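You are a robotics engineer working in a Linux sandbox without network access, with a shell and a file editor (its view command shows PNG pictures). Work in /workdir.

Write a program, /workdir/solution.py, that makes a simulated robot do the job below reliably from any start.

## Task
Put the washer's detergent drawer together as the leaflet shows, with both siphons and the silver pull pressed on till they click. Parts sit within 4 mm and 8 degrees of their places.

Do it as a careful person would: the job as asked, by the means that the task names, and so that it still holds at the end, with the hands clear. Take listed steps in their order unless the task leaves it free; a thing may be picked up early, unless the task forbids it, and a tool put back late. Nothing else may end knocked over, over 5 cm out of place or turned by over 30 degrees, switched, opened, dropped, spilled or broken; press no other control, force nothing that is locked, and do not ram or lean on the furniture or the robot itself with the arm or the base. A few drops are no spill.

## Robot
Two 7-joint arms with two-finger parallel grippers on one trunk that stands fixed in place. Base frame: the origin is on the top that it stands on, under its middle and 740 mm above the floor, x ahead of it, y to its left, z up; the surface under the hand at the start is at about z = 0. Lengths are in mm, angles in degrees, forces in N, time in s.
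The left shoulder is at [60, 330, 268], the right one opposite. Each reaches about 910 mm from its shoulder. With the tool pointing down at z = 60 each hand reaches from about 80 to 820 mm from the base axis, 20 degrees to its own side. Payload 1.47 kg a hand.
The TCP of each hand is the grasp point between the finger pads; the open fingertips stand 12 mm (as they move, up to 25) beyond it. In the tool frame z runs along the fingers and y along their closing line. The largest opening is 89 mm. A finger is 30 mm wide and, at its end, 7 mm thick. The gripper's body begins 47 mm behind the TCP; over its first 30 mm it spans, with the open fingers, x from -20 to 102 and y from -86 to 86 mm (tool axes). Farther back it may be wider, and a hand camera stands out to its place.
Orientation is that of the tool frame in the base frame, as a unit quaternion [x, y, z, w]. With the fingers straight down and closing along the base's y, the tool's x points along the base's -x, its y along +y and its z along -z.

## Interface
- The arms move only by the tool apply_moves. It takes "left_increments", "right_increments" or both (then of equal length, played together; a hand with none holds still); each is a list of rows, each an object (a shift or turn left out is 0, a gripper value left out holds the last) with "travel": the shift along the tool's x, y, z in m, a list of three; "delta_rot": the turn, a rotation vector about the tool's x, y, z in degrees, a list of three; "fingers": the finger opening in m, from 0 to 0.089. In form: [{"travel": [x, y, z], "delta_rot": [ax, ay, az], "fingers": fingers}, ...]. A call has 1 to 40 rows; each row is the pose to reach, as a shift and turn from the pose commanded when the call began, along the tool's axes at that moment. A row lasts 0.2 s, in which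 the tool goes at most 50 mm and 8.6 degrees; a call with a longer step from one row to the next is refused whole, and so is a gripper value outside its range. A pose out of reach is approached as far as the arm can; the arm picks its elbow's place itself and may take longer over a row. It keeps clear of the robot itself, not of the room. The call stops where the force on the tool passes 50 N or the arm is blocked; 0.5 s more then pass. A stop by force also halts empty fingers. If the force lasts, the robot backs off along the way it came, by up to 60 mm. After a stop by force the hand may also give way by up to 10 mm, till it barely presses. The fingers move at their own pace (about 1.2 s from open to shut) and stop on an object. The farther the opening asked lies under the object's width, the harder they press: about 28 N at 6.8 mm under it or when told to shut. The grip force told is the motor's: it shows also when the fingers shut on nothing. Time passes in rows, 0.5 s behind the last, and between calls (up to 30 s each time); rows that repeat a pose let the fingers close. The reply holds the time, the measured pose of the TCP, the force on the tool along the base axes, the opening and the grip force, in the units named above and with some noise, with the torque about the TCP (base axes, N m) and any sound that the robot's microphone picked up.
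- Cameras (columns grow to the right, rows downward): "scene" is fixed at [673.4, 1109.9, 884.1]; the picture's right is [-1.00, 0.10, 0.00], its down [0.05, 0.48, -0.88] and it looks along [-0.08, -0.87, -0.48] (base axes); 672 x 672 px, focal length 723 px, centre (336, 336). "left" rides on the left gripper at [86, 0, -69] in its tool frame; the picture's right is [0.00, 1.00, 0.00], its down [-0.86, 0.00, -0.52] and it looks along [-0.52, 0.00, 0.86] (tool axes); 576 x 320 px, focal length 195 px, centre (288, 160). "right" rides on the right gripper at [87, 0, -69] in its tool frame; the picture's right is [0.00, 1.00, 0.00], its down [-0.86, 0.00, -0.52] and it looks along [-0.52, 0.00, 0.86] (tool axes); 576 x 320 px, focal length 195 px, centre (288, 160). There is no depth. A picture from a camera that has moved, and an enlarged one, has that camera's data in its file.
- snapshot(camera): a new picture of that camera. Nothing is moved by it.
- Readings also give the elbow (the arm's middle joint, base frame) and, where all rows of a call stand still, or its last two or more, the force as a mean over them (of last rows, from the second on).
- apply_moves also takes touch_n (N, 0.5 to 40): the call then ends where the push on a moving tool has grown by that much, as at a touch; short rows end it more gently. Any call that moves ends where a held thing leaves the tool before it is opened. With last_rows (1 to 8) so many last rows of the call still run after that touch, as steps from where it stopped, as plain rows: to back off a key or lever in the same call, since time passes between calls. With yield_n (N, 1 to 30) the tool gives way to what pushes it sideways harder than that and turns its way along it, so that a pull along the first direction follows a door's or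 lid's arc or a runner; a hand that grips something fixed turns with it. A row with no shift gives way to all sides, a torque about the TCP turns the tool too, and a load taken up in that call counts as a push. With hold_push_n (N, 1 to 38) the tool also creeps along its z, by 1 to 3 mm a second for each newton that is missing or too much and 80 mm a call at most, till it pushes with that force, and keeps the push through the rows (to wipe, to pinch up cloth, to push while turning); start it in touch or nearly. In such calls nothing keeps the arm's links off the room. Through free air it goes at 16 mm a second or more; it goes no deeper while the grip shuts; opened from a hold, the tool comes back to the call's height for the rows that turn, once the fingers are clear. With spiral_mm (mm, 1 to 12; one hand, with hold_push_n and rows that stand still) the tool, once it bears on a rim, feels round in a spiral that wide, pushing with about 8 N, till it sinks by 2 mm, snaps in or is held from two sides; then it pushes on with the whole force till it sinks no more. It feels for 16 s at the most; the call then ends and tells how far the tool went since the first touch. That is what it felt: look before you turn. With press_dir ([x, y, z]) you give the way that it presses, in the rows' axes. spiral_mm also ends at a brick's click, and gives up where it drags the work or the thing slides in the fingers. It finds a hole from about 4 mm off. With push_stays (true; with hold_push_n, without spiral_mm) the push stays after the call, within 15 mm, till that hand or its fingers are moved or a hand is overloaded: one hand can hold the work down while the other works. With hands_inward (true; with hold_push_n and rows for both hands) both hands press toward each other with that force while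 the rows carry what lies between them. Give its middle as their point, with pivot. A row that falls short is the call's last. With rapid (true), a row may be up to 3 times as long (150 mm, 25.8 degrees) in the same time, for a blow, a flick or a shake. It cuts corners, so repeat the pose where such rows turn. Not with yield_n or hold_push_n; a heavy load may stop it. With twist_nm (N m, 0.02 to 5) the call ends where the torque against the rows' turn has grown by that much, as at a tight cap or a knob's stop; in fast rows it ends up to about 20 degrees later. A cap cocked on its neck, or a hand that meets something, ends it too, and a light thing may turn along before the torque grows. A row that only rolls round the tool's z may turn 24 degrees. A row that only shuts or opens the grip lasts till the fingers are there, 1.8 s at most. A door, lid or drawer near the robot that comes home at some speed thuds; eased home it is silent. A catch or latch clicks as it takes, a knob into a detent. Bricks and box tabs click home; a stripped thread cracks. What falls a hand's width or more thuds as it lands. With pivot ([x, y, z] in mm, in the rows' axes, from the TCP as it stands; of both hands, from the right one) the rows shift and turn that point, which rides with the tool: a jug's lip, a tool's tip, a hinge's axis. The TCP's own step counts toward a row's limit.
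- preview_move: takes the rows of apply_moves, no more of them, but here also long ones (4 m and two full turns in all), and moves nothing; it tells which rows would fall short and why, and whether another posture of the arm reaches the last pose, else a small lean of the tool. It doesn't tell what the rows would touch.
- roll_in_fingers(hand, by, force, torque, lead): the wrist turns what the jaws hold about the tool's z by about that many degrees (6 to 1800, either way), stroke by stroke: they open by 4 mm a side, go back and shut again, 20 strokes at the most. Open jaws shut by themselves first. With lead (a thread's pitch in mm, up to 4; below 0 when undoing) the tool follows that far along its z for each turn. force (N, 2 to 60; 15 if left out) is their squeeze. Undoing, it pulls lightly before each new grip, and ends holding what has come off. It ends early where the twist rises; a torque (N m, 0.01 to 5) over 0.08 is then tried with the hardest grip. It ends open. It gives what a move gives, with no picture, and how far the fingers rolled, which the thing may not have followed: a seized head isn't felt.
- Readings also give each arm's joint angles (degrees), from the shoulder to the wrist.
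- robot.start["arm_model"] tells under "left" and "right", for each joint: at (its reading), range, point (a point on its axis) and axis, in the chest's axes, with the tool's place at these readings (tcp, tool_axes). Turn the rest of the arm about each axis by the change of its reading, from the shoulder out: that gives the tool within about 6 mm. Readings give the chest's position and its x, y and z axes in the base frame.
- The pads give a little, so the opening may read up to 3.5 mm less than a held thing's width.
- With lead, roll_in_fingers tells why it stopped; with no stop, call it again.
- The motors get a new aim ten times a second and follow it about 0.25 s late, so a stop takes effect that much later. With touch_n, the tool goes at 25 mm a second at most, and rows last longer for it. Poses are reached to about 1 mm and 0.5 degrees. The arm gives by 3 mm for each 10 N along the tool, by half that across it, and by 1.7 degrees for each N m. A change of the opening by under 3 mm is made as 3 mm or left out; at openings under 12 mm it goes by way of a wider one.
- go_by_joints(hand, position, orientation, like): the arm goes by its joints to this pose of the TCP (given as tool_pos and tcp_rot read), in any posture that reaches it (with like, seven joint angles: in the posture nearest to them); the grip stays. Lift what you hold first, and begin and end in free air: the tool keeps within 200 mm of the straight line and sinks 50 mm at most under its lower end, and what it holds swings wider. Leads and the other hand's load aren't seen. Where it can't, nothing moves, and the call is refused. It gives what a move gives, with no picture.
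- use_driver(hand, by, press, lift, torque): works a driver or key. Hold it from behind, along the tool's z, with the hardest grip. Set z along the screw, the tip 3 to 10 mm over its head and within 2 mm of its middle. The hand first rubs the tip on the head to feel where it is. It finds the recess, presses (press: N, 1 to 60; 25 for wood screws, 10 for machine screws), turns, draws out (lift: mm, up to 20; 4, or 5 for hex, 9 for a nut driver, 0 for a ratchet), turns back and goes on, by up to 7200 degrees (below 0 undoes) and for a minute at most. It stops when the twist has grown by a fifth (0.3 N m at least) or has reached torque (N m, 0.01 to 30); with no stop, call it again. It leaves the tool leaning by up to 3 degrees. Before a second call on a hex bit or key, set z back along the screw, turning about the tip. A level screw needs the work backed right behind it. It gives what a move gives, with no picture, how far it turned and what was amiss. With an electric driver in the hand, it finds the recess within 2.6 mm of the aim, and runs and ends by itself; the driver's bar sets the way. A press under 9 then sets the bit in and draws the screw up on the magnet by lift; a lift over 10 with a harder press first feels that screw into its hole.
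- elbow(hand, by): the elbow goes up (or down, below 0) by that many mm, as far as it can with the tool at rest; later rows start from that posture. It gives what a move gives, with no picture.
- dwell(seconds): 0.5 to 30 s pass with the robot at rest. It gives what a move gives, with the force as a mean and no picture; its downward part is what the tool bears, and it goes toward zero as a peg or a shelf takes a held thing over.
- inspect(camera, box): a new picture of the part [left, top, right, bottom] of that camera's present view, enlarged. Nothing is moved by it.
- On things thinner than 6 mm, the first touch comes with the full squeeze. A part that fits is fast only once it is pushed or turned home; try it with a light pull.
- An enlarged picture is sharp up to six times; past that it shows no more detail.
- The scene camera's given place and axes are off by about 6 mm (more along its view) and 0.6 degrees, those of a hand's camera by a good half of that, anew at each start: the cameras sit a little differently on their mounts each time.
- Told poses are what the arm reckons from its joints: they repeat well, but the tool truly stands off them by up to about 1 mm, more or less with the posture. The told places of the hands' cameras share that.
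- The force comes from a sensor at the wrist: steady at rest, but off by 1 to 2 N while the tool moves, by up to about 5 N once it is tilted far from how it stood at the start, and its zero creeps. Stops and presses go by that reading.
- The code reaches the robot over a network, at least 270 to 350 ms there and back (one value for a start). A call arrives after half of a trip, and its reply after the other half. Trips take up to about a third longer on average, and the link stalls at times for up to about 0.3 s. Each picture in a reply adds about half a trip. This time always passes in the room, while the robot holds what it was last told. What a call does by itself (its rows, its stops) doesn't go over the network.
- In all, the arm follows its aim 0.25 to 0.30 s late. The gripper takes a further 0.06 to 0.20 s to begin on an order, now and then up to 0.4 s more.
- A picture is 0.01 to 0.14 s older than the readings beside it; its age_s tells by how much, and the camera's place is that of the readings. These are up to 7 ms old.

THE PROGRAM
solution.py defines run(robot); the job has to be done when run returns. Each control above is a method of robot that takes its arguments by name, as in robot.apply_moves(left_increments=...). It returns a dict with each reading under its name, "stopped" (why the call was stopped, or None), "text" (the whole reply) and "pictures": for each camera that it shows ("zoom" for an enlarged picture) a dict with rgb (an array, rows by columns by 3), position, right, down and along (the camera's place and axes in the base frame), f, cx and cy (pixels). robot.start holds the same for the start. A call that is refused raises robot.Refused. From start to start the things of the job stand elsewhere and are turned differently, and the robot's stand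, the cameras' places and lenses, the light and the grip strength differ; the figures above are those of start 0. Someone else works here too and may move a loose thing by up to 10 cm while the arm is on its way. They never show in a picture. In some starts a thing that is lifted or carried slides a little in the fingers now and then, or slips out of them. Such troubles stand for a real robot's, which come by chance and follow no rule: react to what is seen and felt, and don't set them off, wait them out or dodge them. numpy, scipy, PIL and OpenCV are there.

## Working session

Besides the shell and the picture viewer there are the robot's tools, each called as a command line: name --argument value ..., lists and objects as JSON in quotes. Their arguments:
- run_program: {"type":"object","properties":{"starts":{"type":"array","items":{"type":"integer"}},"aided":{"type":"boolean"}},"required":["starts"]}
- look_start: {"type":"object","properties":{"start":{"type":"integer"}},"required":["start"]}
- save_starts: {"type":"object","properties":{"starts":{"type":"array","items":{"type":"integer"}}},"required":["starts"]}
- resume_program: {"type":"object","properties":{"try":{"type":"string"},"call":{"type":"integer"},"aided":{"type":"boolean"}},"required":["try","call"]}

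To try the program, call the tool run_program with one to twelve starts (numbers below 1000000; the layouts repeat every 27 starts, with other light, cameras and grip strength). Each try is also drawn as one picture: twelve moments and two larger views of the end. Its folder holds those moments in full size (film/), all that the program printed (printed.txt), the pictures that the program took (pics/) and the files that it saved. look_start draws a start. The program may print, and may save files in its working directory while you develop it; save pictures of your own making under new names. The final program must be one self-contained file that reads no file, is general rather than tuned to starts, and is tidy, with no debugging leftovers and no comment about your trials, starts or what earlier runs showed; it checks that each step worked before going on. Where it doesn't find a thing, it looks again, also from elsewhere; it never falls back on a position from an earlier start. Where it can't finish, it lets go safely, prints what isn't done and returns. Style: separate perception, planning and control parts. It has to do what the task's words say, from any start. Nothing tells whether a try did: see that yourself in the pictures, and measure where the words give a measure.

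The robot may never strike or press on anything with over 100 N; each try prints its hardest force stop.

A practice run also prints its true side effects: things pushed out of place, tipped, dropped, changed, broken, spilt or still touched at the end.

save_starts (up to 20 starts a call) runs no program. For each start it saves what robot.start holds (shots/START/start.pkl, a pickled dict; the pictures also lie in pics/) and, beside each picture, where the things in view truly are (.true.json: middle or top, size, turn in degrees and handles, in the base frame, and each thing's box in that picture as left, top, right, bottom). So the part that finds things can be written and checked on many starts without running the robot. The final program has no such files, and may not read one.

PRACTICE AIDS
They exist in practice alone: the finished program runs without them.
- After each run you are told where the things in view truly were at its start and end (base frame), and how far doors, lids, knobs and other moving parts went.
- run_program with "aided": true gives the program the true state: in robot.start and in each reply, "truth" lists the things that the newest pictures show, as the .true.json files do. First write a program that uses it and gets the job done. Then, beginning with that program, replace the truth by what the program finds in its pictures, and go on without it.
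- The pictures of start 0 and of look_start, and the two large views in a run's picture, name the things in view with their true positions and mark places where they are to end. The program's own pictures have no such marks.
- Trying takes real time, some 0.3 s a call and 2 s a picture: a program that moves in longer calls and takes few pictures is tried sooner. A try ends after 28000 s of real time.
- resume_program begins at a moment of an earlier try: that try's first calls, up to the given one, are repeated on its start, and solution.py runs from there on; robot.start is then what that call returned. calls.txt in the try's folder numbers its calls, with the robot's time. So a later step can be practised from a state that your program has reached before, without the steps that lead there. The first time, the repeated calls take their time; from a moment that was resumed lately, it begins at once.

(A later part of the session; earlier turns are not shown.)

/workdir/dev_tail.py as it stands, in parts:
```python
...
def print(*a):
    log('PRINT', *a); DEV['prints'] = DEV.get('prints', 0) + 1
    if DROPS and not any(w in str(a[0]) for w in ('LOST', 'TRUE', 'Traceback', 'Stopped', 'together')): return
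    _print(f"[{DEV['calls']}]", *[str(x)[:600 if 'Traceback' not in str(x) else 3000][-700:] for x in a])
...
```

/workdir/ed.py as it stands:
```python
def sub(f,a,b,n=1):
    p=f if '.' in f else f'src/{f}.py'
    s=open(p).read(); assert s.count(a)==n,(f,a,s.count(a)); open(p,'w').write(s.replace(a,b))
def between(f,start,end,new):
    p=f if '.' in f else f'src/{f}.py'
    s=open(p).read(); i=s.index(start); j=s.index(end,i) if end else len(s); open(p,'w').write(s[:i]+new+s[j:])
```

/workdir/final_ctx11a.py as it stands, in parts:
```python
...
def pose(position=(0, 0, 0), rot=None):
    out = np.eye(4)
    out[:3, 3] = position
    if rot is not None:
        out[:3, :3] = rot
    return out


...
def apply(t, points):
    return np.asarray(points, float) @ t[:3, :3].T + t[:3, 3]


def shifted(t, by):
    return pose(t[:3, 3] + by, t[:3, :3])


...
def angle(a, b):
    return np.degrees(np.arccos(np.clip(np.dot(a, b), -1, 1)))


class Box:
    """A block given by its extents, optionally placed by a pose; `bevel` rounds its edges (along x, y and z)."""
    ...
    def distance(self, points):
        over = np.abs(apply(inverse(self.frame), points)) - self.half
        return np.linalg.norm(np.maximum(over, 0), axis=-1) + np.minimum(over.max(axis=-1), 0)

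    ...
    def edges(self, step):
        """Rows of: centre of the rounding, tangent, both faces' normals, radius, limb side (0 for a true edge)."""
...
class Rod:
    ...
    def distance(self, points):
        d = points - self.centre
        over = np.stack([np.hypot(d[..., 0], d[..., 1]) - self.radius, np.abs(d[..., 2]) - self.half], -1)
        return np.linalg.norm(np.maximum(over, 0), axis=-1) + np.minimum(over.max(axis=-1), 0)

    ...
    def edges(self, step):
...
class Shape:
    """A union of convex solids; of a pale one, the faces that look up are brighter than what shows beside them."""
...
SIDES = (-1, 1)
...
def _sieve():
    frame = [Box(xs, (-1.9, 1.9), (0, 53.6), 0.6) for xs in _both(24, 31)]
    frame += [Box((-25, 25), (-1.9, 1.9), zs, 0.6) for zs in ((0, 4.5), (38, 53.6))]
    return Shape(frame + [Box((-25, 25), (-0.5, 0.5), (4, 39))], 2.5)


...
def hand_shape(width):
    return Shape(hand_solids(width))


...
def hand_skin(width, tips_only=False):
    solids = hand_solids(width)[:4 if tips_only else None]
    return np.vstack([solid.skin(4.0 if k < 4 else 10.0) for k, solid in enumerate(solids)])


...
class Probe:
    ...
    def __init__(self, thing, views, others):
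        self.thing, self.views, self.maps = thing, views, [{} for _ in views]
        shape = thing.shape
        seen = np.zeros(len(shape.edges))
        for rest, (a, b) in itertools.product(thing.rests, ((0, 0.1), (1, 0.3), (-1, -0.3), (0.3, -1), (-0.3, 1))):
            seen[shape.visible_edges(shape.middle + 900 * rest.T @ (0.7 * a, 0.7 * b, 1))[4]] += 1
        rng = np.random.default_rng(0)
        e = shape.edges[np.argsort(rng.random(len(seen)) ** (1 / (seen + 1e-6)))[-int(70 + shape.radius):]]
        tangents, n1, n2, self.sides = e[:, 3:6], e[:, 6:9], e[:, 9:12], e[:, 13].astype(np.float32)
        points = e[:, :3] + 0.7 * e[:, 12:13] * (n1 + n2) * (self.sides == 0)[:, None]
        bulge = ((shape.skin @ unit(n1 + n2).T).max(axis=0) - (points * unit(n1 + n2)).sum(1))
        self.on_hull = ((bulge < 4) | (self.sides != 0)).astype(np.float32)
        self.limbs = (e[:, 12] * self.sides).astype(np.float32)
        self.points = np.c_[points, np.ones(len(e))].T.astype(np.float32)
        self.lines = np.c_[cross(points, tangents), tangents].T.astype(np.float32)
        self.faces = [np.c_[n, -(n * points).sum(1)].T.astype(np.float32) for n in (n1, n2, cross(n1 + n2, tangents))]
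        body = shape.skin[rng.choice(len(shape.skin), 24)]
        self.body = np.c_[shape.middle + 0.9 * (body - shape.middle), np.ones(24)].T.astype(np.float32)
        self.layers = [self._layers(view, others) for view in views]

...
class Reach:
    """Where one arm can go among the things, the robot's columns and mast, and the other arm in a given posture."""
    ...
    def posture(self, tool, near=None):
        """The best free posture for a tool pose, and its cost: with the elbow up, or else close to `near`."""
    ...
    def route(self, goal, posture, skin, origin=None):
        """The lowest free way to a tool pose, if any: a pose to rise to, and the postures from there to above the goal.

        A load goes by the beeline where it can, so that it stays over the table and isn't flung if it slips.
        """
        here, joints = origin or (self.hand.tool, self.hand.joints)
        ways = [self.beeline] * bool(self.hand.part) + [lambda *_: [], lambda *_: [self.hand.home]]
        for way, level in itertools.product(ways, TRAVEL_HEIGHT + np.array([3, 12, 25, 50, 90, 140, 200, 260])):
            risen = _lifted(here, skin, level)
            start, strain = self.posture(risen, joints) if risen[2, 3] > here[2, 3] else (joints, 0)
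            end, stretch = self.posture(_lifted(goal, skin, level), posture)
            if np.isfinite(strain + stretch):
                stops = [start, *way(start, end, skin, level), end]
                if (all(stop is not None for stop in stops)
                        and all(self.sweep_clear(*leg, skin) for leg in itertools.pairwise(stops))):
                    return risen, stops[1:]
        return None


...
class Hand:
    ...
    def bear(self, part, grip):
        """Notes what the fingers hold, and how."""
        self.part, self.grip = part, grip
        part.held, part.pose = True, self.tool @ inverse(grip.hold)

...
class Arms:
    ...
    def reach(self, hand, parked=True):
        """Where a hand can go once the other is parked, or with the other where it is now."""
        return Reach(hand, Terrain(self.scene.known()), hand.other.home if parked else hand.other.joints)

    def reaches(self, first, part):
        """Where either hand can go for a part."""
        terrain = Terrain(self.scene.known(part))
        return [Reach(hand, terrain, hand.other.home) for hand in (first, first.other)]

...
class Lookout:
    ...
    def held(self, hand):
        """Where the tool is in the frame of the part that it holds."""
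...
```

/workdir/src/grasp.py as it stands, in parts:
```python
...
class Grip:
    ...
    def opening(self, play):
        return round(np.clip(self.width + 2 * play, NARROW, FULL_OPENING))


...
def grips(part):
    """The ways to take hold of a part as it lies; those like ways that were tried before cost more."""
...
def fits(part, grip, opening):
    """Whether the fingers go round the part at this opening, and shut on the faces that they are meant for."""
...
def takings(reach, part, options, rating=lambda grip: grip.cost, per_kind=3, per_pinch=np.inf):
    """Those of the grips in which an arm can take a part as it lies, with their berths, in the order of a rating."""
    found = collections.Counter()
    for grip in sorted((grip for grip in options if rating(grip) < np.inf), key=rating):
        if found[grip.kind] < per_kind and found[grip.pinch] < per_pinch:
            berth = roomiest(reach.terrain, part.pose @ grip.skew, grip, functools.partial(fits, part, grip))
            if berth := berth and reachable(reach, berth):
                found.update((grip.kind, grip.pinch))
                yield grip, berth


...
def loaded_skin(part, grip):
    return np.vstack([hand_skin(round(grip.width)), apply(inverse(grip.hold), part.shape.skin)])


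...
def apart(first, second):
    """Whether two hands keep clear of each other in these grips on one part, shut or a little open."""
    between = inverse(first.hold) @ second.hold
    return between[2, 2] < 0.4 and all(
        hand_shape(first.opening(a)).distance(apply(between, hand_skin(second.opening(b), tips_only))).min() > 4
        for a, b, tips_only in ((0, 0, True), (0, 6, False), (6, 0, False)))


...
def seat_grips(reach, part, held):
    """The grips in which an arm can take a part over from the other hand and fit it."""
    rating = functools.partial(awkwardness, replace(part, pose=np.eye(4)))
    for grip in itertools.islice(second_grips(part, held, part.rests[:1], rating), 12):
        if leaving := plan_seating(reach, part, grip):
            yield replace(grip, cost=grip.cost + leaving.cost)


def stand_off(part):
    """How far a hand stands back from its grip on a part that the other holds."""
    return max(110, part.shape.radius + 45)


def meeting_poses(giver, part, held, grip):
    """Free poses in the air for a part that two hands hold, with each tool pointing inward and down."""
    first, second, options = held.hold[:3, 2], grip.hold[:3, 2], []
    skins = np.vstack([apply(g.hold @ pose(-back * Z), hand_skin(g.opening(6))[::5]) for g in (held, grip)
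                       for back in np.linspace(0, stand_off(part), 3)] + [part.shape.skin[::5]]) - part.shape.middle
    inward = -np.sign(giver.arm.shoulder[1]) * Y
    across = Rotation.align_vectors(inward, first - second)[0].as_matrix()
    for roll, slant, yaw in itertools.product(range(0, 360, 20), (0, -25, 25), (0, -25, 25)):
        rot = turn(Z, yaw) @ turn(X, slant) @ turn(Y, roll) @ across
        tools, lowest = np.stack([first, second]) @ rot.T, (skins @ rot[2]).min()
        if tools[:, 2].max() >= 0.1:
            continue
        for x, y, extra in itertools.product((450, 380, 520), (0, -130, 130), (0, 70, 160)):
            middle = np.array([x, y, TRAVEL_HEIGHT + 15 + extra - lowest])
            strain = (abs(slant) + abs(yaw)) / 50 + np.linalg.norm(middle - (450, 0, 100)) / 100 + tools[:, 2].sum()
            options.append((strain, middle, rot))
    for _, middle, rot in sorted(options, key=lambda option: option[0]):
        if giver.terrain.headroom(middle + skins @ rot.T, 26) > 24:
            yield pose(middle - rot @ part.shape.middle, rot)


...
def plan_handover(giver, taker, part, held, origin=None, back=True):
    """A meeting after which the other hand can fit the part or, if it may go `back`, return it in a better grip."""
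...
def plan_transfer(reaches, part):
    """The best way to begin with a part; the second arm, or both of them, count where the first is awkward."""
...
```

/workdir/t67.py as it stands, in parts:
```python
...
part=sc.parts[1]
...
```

```bash
cd /workdir && export OMP_NUM_THREADS=1 OPENBLAS_NUM_THREADS=1 && cat > t70.py <<'EOF'
__name__='x'
exec(open('t67.py').read())
giver,taker=A.reaches(Rr,part)
T=list(takings(giver,part,grips(part),per_kind=2,per_pinch=12)); T.sort(key=lambda o:o[0].cost+o[1].cost)
print([(g.pinch.spot[2],g.width,round(g.cost+b.cost,1)) for g,b in T])
back=pose(-stand_off(part)*Z); done=collections.Counter()
for g,b in T:
  if done[g.pinch]>1: continue
  done[g.pinch]+=1
  opts=list(itertools.islice(seat_grips(taker,part,g),4)); print(g.pinch.spot,g.width,'seat grips',[(o.pinch.spot,round(o.cost,1)) for o in opts])
  for grip in opts[:2]:
    C=collections.Counter(); first=None
    for n,at in enumerate(meeting_poses(giver,part,g,grip)):
        tools=at@g.hold,at@grip.hold
        (offer,strain),(take,stretch)=giver.posture(tools[0]),taker.posture(tools[1])
        if not np.isfinite(strain): C['giver']+=1; continue
        if not np.isfinite(stretch): C['taker']+=1; continue
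        if giver.posture(tools[0]@back,offer)[1]>=2.5: C['back']+=1; continue
        waiting,beside=tools[1]@back,Reach(taker.hand,taker.terrain,offer)
        wait,shift=beside.posture(waiting,take)
        if shift>=2.5: C['wait']+=1; continue
        if not giver.route(tools[0],offer,loaded_skin(part,g),(b.tool,b.posture)): C['route1']+=1; continue
        if not beside.route(waiting,wait,hand_skin(grip.opening(6))): C['route2']+=1; continue
        C['ok']+=1
        if C['ok']<3: print('  ok',n,apply(at,part.shape.middle),strain,stretch)
        if C['ok']>5: break
    print(grip.pinch.spot,angle(g.hold[:3,2],grip.hold[:3,2]),dict(C))
EOF
timeout 550 python t70.py
```

```text
0.7923340565822128 [ 796.94 -188.34   16.95] [-0.19  0.98  0.06]
[(42, 21.200000000000003, np.float64(9.1)), (42, 21.200000000000003, np.float64(9.3)), (24, 48, np.float64(11.6)), (24, 48, np.float64(11.7)), (24, 48, np.float64(11.8)), (24, 48, np.float64(13.5)), (24, 48, np.float64(13.7)), (24, 48, np.float64(14.0)), (24, 48, np.float64(16.1)), (24, 48, np.float64(16.5)), (24, 48, np.float64(16.8)), (24, 48, np.float64(18.3))]
(0, 0, 42) 21.200000000000003 seat grips []
(0, 0, 42) 21.200000000000003 seat grips []
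(0, 0, 24) 48 seat grips []
(0, 0, 24) 48 seat grips []
```

```bash
cd /workdir && export OMP_NUM_THREADS=1 OPENBLAS_NUM_THREADS=1 && python - <<'EOF'
exec(open('ed.py').read())
sub('grasp','''    found = collections.Counter()
    for grip in sorted(options, key=rating)[:900]:
        if found[grip.kind] < 1 and apart(held, grip) and fits(part, grip, grip.opening(6)):
            found[grip.kind] += 1
            yield replace(grip, cost=rating(grip))
''','''    found, weighed = set(), collections.Counter()
    for grip in sorted((grip for grip in options if grip.hold[:3, 2] @ held.hold[:3, 2] < 0.4), key=rating):
        weighed[grip.pinch] += 1
        if weighed[grip.pinch] < 500 and grip.kind not in found and apart(held, grip):
            if fits(part, grip, grip.opening(6)):
                found.add(grip.kind)
                yield replace(grip, cost=rating(grip))
''')
sub('grasp','''    return between[2, 2] < 0.4 and all(
        hand_shape(first.opening(a)).distance(apply(between, hand_skin(second.opening(b), tips_only))).min() > 4
        for a, b, tips_only in ((0, 0, True), (0, 6, False), (6, 0, False)))
''','''    return all(hand_shape(first.opening(a)).distance(apply(between, hand_skin(second.opening(b), tips_only))).min() > 4
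               for a, b, tips_only in ((0, 0, True), (0, 6, False), (6, 0, False)))
''')
sub('grasp','itertools.product((450, 380, 520), (0, -130, 130), (0, 70, 160))','itertools.product((450, 380, 520, 310), (0, -130, 130, -240, 240), (0, 70, 160))')
sub('grasp','''        for x, y, extra in itertools.product((450, 380, 520, 310), (0, -130, 130, -240, 240), (0, 70, 160)):''','''        for x, y, extra in itertools.product((450, 380, 520, 310), (0, -130, 130, -240, 240), (0, 70, 160)):''')
EOF
cat > t69.py <<'EOF'
__name__='x'
exec(open('t67.py').read())
rs=A.reaches(Rr,part)
t0=time.time(); tr=plan_transfer(rs,part); print(f'{time.time()-t0:.0f}s',tr.cost,tr.leaving,tr.grip.pinch,tr.reach.hand.name)
g,b=tr.grip,tr.taking
h=Rr; h.tool=shifted(b.tool,45*Z); h.joints=rs[0].posture(h.tool,b.posture)[0]; old=part.pose; h.bear(part,g)
t0=time.time(); m=plan_handover(*A.reaches(h,part),part,g); print('handover',f'{time.time()-t0:.1f}s',m and (m.cost,m.giving.tool[:3,3],m.grip.pinch,m.giving.tool[:3,2],m.waiting.tool[:3,2]))
EOF
python t69.py; (timeout 560 python t47.py src 0 0,1,2,9 > o0.txt &  timeout 560 python t47.py src 1 0,1,2,9 > o1.txt; wait); cat o0.txt o1.txt
```

```text
0.7923340565822128 [ 796.94 -188.34   16.95] [-0.19  0.98  0.06]
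34s 9.744779700318702 None Pinch(spot=(0, 0, 42), axis=array([1., 0., 0.]), width=21.200000000000003, cost=0, depths=(3, 5, 7)) right
handover 4.1s (np.float64(17.47631969146544), array([ 382.79, -155.76,  203.73]), Pinch(spot=(0, 0, 9), axis=array([1., 0., 0.]), width=17.6, cost=2, depths=(3, 5, 7)), array([-0.29,  0.75, -0.59]), array([-0.29, -0.75, -0.59]))
Still running in the background as job /tmp/bash_jobs.1000/162f3679dfda (pid 27906).
```

```bash
cd /workdir && cat o0.txt o1.txt | sort -n; ls src_ctx11a >/dev/null && echo ok
```

```text
 0 l10       lP16(28s) l3        r5       
 1 l12       l12       l4        r5       
 2 l11       l12       lP21(35s) rP14(19s)
 3 l13       l11       l5        r6       
 4 l12       lP28(46s) l3        l11      
 5 l15(47s)  l12       l3        r4       
 6 l12       l12       l6        rP20(39s)
 7 lP14      lP14(34s) l3        r6       
 8 l14       lP13(25s) lP22(43s) r5       
 9 lP13      l13       lP19(63s) r7       
10 l14(33s)  l13       lP22(51s) l11      
11 l13       lP13      l3        r5       
12 l12       l13       l4        r6       
13 l13       l12       lP21(117s) r6       
14 l13       l10       l4        r7       
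15 l13       lP14(13s) l4        r5       
16 l10       l11       l20(57s)  r4       
17 l12       lP15      l3        rP26     
18 l11       lP14(17s) l3        r5       
19 lP15(19s) lP14(23s) l3        rP16(26s)
20 r13       rP24(51s) r3        r24(15s) 
21 l11       lP14(47s) lP23(61s) r5       
22 lP19(23s) lP14(26s) l3        r5       
23 l13       l13       l3        r6       
ok
```

```bash
cd /workdir && export OMP_NUM_THREADS=1 OPENBLAS_NUM_THREADS=1 && cat o0.txt o1.txt | sort -n > plan_new1.txt && python - <<'EOF'
exec(open('ed.py').read())
sub('room','''        ways = [self.beeline] * bool(self.hand.part) + ''','''        ways = [self.beeline] * bool(self.hand.part or origin) + ''')
sub('room','''        A load goes by the beeline where it can, so that it stays over the table and isn't flung if it slips.
''','''        A load, held now or to be taken at the `origin`, goes by the beeline where it can, so as to stay over the table.
''')
EOF
python t69.py; grep -n "origin" src/*.py | cut -c1-170; (timeout 900 python t47.py src_ctx11a 0 0,1,2,9 > o0.txt; timeout 900 python t47.py src_ctx11a 1 0,1,2,9 > o1.txt) > /dev/null 2>&1 &
```

```text
0.7923340565822128 [ 796.94 -188.34   16.95] [-0.19  0.98  0.06]
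34s 9.744779700318702 None Pinch(spot=(0, 0, 42), axis=array([1., 0., 0.]), width=21.200000000000003, cost=0, depths=(3, 5, 7)) right
handover 4.0s (np.float64(17.47631969146544), array([ 382.79, -155.76,  203.73]), Pinch(spot=(0, 0, 9), axis=array([1., 0., 0.]), width=17.6, cost=2, depths=(3, 5, 7)), array([-0.29,  0.75, -0.59]), array([-0.29, -0.75, -0.59]))
src/geom.py:59:    """The pose shifted by twist[:3] and turned about its own origin by twist[3:], both in the outer frame."""
src/grasp.py:190:    origin = reach.arm.forward(home)[0], home
src/grasp.py:191:    return berth if berth and reach.route(berth.tool, berth.posture, loaded_skin(part, grip), origin) else None
src/grasp.py:272:def plan_meeting(giver, taker, part, held, grip, origin):
src/grasp.py:281:            if (shift < 2.5 and giver.route(tools[0], offer, loaded_skin(part, held), origin)
src/grasp.py:291:def plan_handover(giver, taker, part, held, origin=None, back=True):
src/grasp.py:298:    return next(filter(None, (plan_meeting(giver, taker, part, held, grip, origin) for grip in options)), None)
src/room.py:126:    def route(self, goal, posture, skin, origin=None):
src/room.py:129:        A load, held now or to be taken at the `origin`, goes by the beeline where it can, so as to stay over the table.
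src/room.py:131:        here, joints = origin or (self.hand.tool, self.hand.joints)
src/room.py:132:        ways = [self.beeline] * bool(self.hand.part or origin) + [lambda *_: [], lambda *_: [self.hand.home]]
```

```bash
cd /workdir && export OMP_NUM_THREADS=1 OPENBLAS_NUM_THREADS=1 && python t68.py; sed -n 1,208p src/geom.py | sed -n 75,208p
```

```text
329 [ 506. -132.   25.]; 331 [ 406. -132.   25.]; 333 [455. -59.  25.]; 340 [ 519. -210.   25.]; 342 [ 509. -210.   25.]; 346 [ 514. -203.   25.]; 371 [ 522. -435.   25.]; 373 [ 530. -436.   25.]; 375 [ 522. -441.   25.]; 418 [634. 118.  25.]; 420 [648. 109.  25.]; 422 [633. 103.  25.]; 426 [ 493. -109.   25.]; 428 [ 404. -160.   25.]; 430 [411. -73.  25.]; 440 [470.  52.  25.]; 442 [484.  43.  25.]; 444 [471.  37.  25.]; 469 [637. 128.  25.]; 471 [648. 121.  25.]; 473 [636. 117.  25.]; 513 [634. 150.  25.]; 515 [648. 141.  25.]; 517 [634. 136.  25.]; 
close (4, 40) 0.57 [ 7.21  5.65 -2.58] tilt 95 [1.5, 1.49, 1.46, 1.46] 2s
[(np.float64(0.5269515164584387), np.float64(145.5)), (np.float64(0.5806599564317566), np.float64(130.5)), (np.float64(0.566495775329039), np.float64(142.5))] 0
true in wide (np.float64(0.3788884067680502), np.float64(818.0)) [0.06] [0.15]
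wide (4,) 0.36 [188.93 298.61  -5.47] tilt 7 [1.5, 1.49, 1.49, 1.48] 8s
wide (4, 40) 0.30 [-13.     1.02   5.92] tilt 4 [1.11, 1.11, 1.09, 1.08] 6s


def angle(a, b):
    return np.degrees(np.arccos(np.clip(np.dot(a, b), -1, 1)))


class Box:
    """A block given by its extents, optionally placed by a pose; `bevel` rounds its edges (along x, y and z)."""

    def __init__(self, xs, ys, zs, bevel=0.3, at=None):
        limits = np.sort(np.array([xs, ys, zs], float), axis=1)
        self.half = (limits[:, 1] - limits[:, 0]) / 2
        self.frame = (np.eye(4) if at is None else at) @ pose(limits.mean(axis=1))
        self.bevel = np.broadcast_to(bevel, 3)

    def planes(self):
        normals = np.vstack([self.frame[:3, :3].T, -self.frame[:3, :3].T])
        return normals, normals @ self.frame[:3, 3] + np.tile(self.half, 2)

    def distance(self, points):
        over = np.abs(apply(inverse(self.frame), points)) - self.half
        return np.linalg.norm(np.maximum(over, 0), axis=-1) + np.minimum(over.max(axis=-1), 0)

    def skin(self, step):
        axes = [np.linspace(-h, h, int(np.ceil(2 * h / step)) + 1) for h in self.half]
        grid = np.stack(np.meshgrid(*axes), -1).reshape(-1, 3)
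        return apply(self.frame, grid[(np.abs(grid) >= self.half - 1e-6).any(axis=1)])

    def edges(self, step):
        """Rows of: centre of the rounding, tangent, both faces' normals, radius, limb side (0 for a true edge)."""
        rows, axes = [], self.frame[:3, :3].T
        for k, (a, b) in itertools.product(range(3), itertools.product((-1, 1), repeat=2)):
            i, j, r = (k + 1) % 3, (k + 2) % 3, self.bevel[k]
            length = max(self.half[k] - max(self.bevel[i], self.bevel[j]), 0)
            count = max(int(2 * length / step + 0.6), 2 if length > 0.8 else 0)
            for s in ((np.arange(count) + 0.5) / max(count, 1) * 2 - 1) * length:
                centre = s * axes[k] + a * (self.half[i] - r) * axes[i] + b * (self.half[j] - r) * axes[j]
                rows.append(np.r_[self.frame[:3, 3] + centre, axes[k], a * axes[i], b * axes[j], r, 0])
        return rows


class Rod:
    """An upright cylinder."""

    def __init__(self, x, y, radius, zs, bevel=0.3):
        self.centre = np.array([x, y, np.mean(zs)])
        self.radius, self.half, self.bevel = radius, abs(zs[1] - zs[0]) / 2, bevel

    @staticmethod
    def _ring(count):
        angles = np.arange(count) * 2 * np.pi / count
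        return np.c_[np.cos(angles), np.sin(angles), 0 * angles]

    def planes(self):
        normals = np.vstack([self._ring(12), Z, -Z])
        return normals, normals @ self.centre + np.r_[np.full(12, 0.965 * self.radius), self.half, self.half]

    def distance(self, points):
        d = points - self.centre
        over = np.stack([np.hypot(d[..., 0], d[..., 1]) - self.radius, np.abs(d[..., 2]) - self.half], -1)
        return np.linalg.norm(np.maximum(over, 0), axis=-1) + np.minimum(over.max(axis=-1), 0)

    def skin(self, step):
        ring = self._ring(max(8, int(2 * np.pi * self.radius / step))) * self.radius
        heights = np.linspace(-self.half, self.half, int(np.ceil(2 * self.half / step)) + 1)
        return self.centre + np.vstack([ring + h * Z for h in heights] + [self.half * Z, -self.half * Z])

    def edges(self, step):
        rows, r = [], self.bevel
        for out, end in itertools.product(self._ring(2 * int(np.pi * self.radius / step + 3.77)), (-1, 1)):
            centre = self.centre + (self.radius - r) * out + end * (self.half - r) * Z
            rows.append(np.r_[centre, cross(Z, out), out, end * Z, r, 0])
        count = int(2 * self.half / step + 0.77)
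        for s, side in itertools.product(((np.arange(count) + 0.5) / count * 2 - 1) * (self.half - r), (-1, 1)):
            rows.append(np.r_[self.centre + s * Z, Z, X, Y, self.radius, side])
        return rows


class Shape:
    """A union of convex solids; of a pale one, the faces that look up are brighter than what shows beside them."""

    def __init__(self, solids, step=3.0, pale=False):
        self.solids, self.step, self.pale = solids, step, pale
        planes = [s.planes() for s in solids]
        self.normals = np.vstack([n for n, _ in planes]).astype(np.float32)
        self.offsets = np.concatenate([d for _, d in planes]).astype(np.float32)
        self.first_plane = np.cumsum([0] + [len(d) for _, d in planes[:-1]])
        self.skin = np.vstack([s.skin(6.0) for s in solids])
        self.low, self.high = self.skin.min(axis=0), self.skin.max(axis=0)
        self.middle = (self.low + self.high) / 2
        self.radius = np.linalg.norm(self.skin - self.middle, axis=1).max()
        self._edges = None

    def distance(self, points):
        return np.min([s.distance(points) for s in self.solids], axis=0)

    @property
    def edges(self):
        """Samples of the convex edges and round limbs that lie on the union's surface."""
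        if self._edges is None:
            rows = np.array([row for s in self.solids for row in s.edges(self.step)])
            centre, n1, n2, r, limb = rows[:, :3], rows[:, 6:9], rows[:, 9:12], rows[:, 12:13], rows[:, 13] != 0
            corner = centre + r * (n1 + n2)
            beside = [corner + 0.1 * (a * n1 + b * n2) for a, b in ((1, 1), (1, -1), (-1, 1))]
            free = np.all([self.distance(p) > 0 for p in beside], axis=0)
            self._edges = rows[np.where(limb, self.distance(centre + (r + 0.1) * X) > 0, free)]
        return self._edges

    def pierced(self, eye, points, beyond=False):
        """Whether the lines of sight from eye to the points (or on past them) pass through the shape."""
        room = self.offsets - self.normals @ eye.astype(np.float32)
        rate = (points - eye).astype(np.float32) @ self.normals.T
        with np.errstate(divide="ignore", invalid="ignore"):
            at = room / rate
        enter = np.maximum.reduceat(np.where(rate < 0, at, 0), self.first_plane, axis=1)
        leave = np.minimum.reduceat(np.where(rate >= 0, at, np.inf), self.first_plane, axis=1)
        return (np.maximum(enter, 0) < np.minimum(leave, np.inf if beyond else 1)).any(axis=1)

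    def visible_edges(self, eye):
        """Points, tangents and outward directions of the edges seen from eye, and which of them are outline."""
        e = self.edges
        centre, tangent, n1, n2, r, side = e[:, :3], e[:, 3:6], e[:, 6:9], e[:, 9:12], e[:, 12:13], e[:, 13]
        sight = unit(eye - centre)
        across = unit(cross(tangent, sight))
        f1, f2, limb = (n1 * sight).sum(1), (n2 * sight).sum(1), side != 0
        across *= np.where(limb, side, np.sign((across * (n1 + n2)).sum(1)))[:, None]
        contour = limb | (f1 * f2 < 0)
        points = centre + r * np.where(contour[:, None], across, unit(n1 + n2))
        probe = np.where(limb[:, None], centre + (r + 0.2) * across, centre + (r + 0.1) * (n1 + n2))
        crease = (np.minimum(f1, f2) > 0) & (r[:, 0] < 2)
        index = np.flatnonzero((contour | crease) & (np.abs((tangent * sight).sum(1)) < 0.97))
        index = index[~self.pierced(eye, probe[index])]
        outline = contour[index] & ~self.pierced(eye, probe[index] + 0.6 * across[index], beyond=True)
        return points[index], tangent[index], across[index], outline, index
```

View /workdir/pics/m.png

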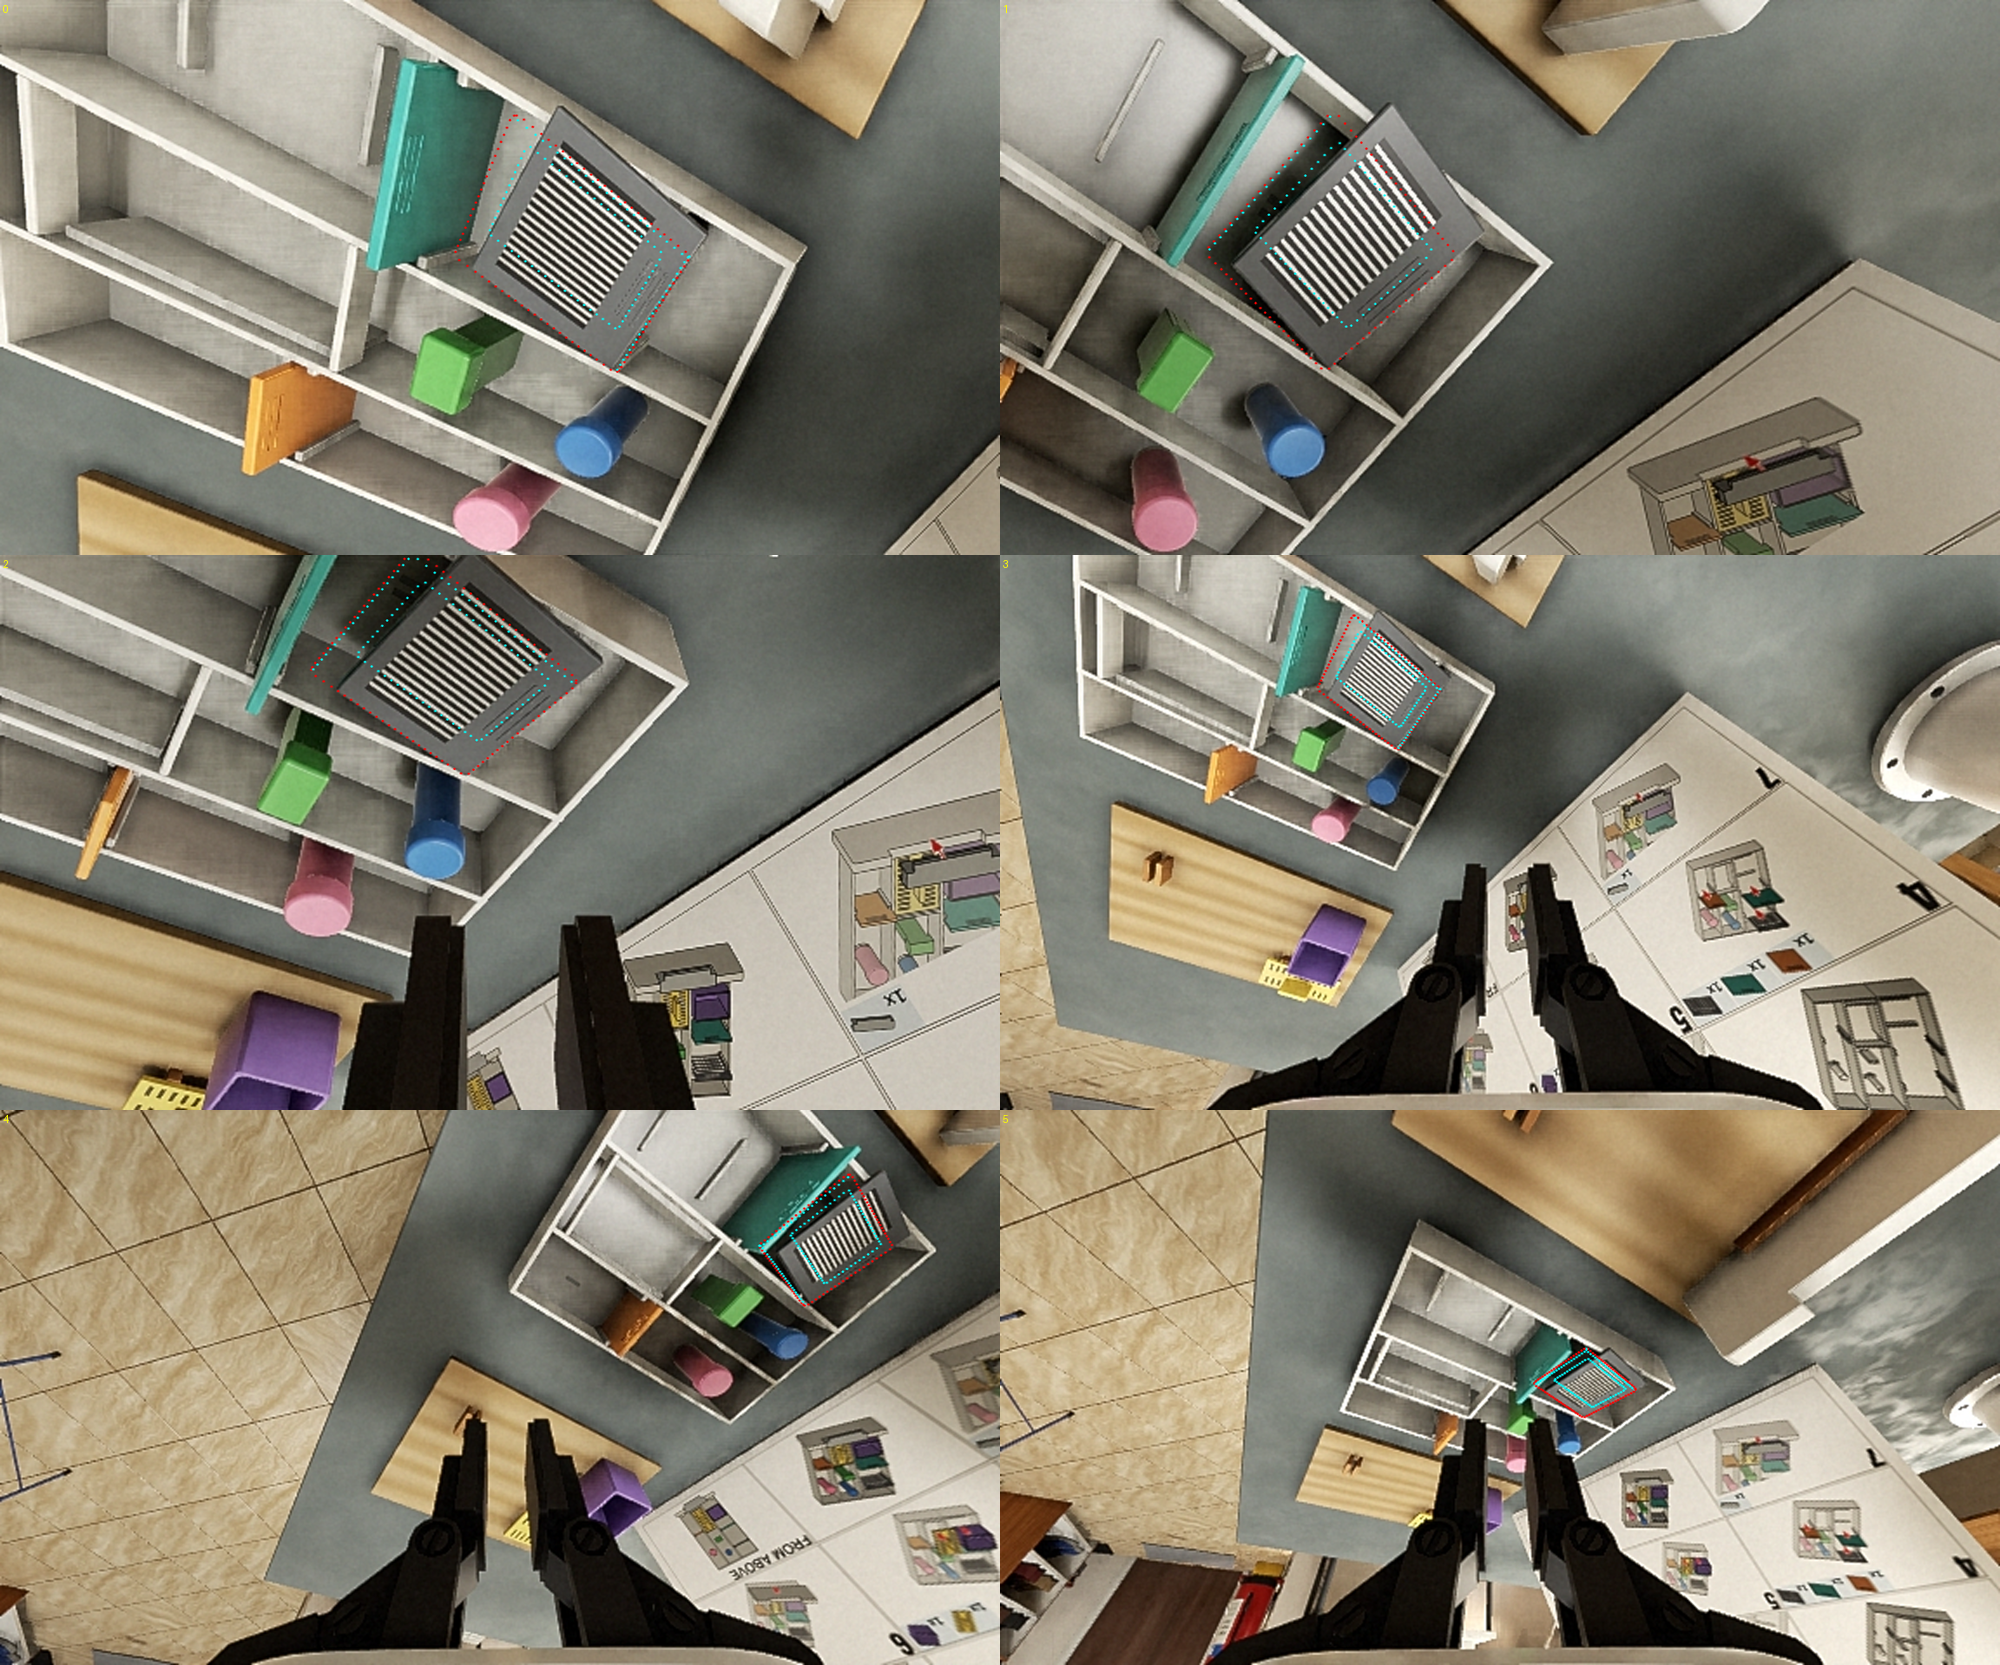

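```bash
cd /workdir && export OMP_NUM_THREADS=1 OPENBLAS_NUM_THREADS=1 && python - <<'EOF'
exec(open('ed.py').read())
sub('geom','''    """A union of convex solids; of a pale one, the faces that look up are brighter than what shows beside them."""

    def __init__(self, solids, step=3.0, pale=False):
        self.solids, self.step, self.pale = solids, step, pale
''','''    """A union of convex solids; of a pale one, the faces that look up are brighter than what shows beside them.

    Where fine stripes cover a face, `stripes` holds samples of them, each a point, their direction and the normal.
    """

    def __init__(self, solids, step=3.0, pale=False, stripes=()):
        self.solids, self.step, self.pale = solids, step, pale
        self.stripes = [np.r_[point, along, normal, normal, 0, 0] for point, along, normal in stripes]
''')
sub('parts','''    return Shape(frame + [Box((-25, 25), (-0.5, 0.5), (4, 39))], 2.5)
''','''    slats = [((x, s * 0.6, z), Z, s * Y) for x in range(-20, 21, 8) for z in (7, 16, 25, 34) for s in SIDES]
    return Shape(frame + [Box((-25, 25), (-0.5, 0.5), (4, 39))], 2.5, stripes=slats)
''')
sub('vision','''        e = shape.edges[np.argsort(rng.random(len(seen)) ** (1 / (seen + 1e-6)))[-int(70 + shape.radius):]]
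''','''        often = np.argsort(rng.random(len(seen)) ** (1 / (seen + 1e-6)))[-int(70 + shape.radius):]
        e = np.vstack([shape.edges[often], *shape.stripes])
''')
EOF
python t68.py | tail -5
```

```text
close (4, 40) 0.72 [ 1.35  0.11 -0.2 ] tilt 92 [1.98, 1.98, 1.98, 1.98] 2s
[(np.float64(0.7041173869600096), np.float64(144.5)), (np.float64(0.6764729916845551), np.float64(139.0)), (np.float64(0.73777904467541), np.float64(138.5))] 0
true in wide (np.float64(0.5267968846823202), np.float64(905.0)) [0.16] [0.19]
wide (4,) 0.36 [189.23 306.21  -5.71] tilt 7 [1.46, 1.46, 1.46, 1.45] 11s
wide (4, 40) 0.30 [-13.07   5.49   6.58] tilt 4 [1.11, 1.11, 1.09, 1.07] 8s
```

View /workdir/pics/m.png

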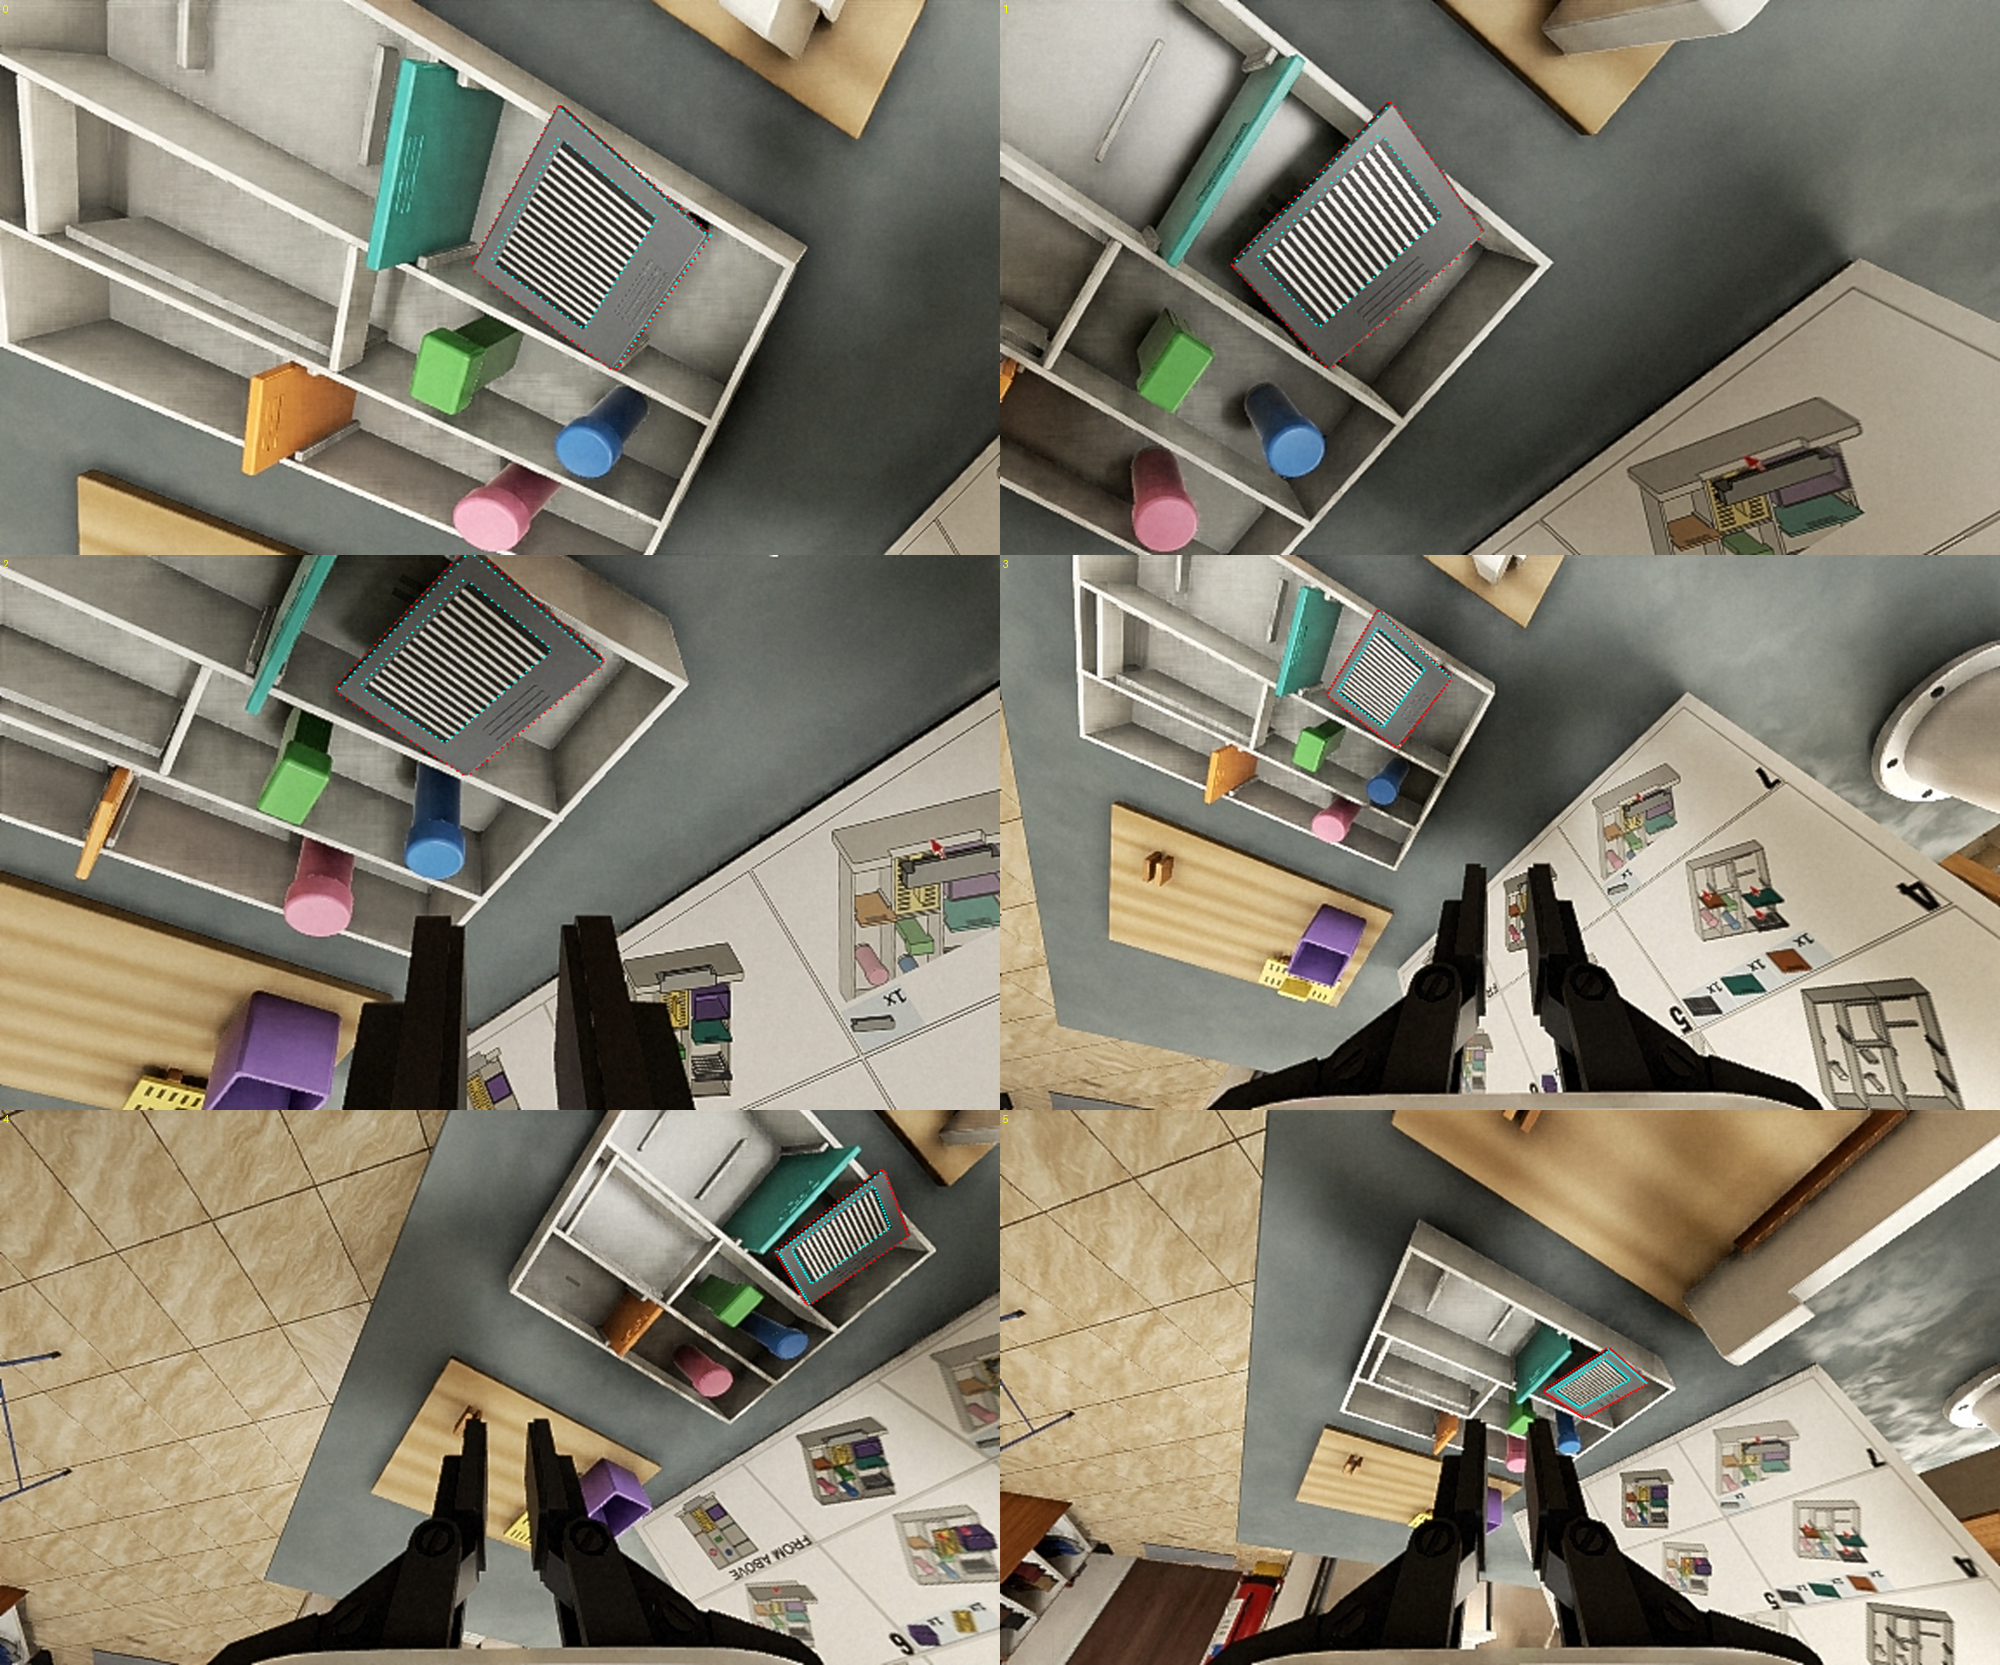

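```bash
cd /workdir && cat t58.py; cat o0.txt o1.txt
```

```text
"""t58.py name rads [half]: searches of sets/fallen.pkl again"""
exec(open('off.py').read())
def build(c):
    V=[]
    for z in c['views']:
        h=FH(z['hand']); h.tool,h.width,h.mount,h.white=z['tool'],z['width'],z['mount'],z['white']; z['rgb']=cv2.imdecode(z['png'],1); v=View(z,h); v.poses=z['poses']; V.append(v)
    sc=scene_at(V[-1]); p=next(p for p in sc.parts if p.name==c['name']); p.tried=[np.eye(4)]
    return V,sc,p
if __name__=='__main__':
  cases=[c for c in pickle.load(open('sets/fallen.pkl','rb')) if sys.argv[1] in c['name'] and str(c['rad']) in sys.argv[2].split(',')]
  for c in cases[int(sys.argv[3])::2] if len(sys.argv)>3 else cases:
    V,sc,p=build(c); tm=apply(c['true'],p.shape.middle); rad=c['rad']; centre=p.middle if rad<200 else [t.middle for t in (*sc.boards,sc.shell)]
    if rad<200 and np.linalg.norm((tm-p.middle)[:2])>rad: continue
    t0=time.time(); at,sh=search(p,V,centre,rad,sc.known(p),(4,40) if rad<200 else (4,),[p.pose]); t1=time.time()-t0
    pr=Probe(p,V,sc.known(p)); tt=fit(p.shape,c['true'],V,LOOSE,(1,0.7,0.5),sc.known(p)); s,n=support(p.shape,tt,V,sc.known(p))
    err=np.linalg.norm(apply(at,p.shape.middle)-tm); blur=float(np.clip(p.shape.radius/7,4,14))
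    print(c['run'],c['name'],rad,c['ids'][0],'OK ' if err<6 else 'BAD',f"share {sh:.2f} rank {DEBUG[0][0]:.2f} tilt {angle(at[:3,2],Z):.0f} probe {pr.scores(at[None],1.5)[0]:.2f}/{pr.scores(at[None],blur)[0]:.2f} | true tilt {angle(tt[:3,2],Z):.0f} z {tm[2]:.0f} share {s:.2f} n {n:.0f} probe {pr.scores(tt[None],1.5)[0]:.2f}/{pr.scores(tt[None],blur)[0]:.2f} rank {(s+pr.scores(tt[None],1.5)[0])*(n+1)**.1:.2f} {t1:.0f}s",flush=True)
 0 l10       lP16(19s) l3        r5       
 2 l11       l12       lP21(18s) rP14(14s)
 1 l12       l12       l4        r5       
 3 l13       l11       l5        r6       
 5 l15(47s)  l12       l3        r4       
 7 lP14      lP14(34s) l3        r6       
 9 lP13      l13       lP19(63s) r7       
11 l13       lP13      l3        r5       
13 l13       l12       lP21(117s) r6       
15 l13       lP14(13s) l4        r5       
17 l12       lP15      l3        rP26     
19 lP15(19s) lP14(23s) l3        rP16(26s)
21 l11       lP14(47s) lP23(61s) r5       
23 l13       l13       l3        r6       
```

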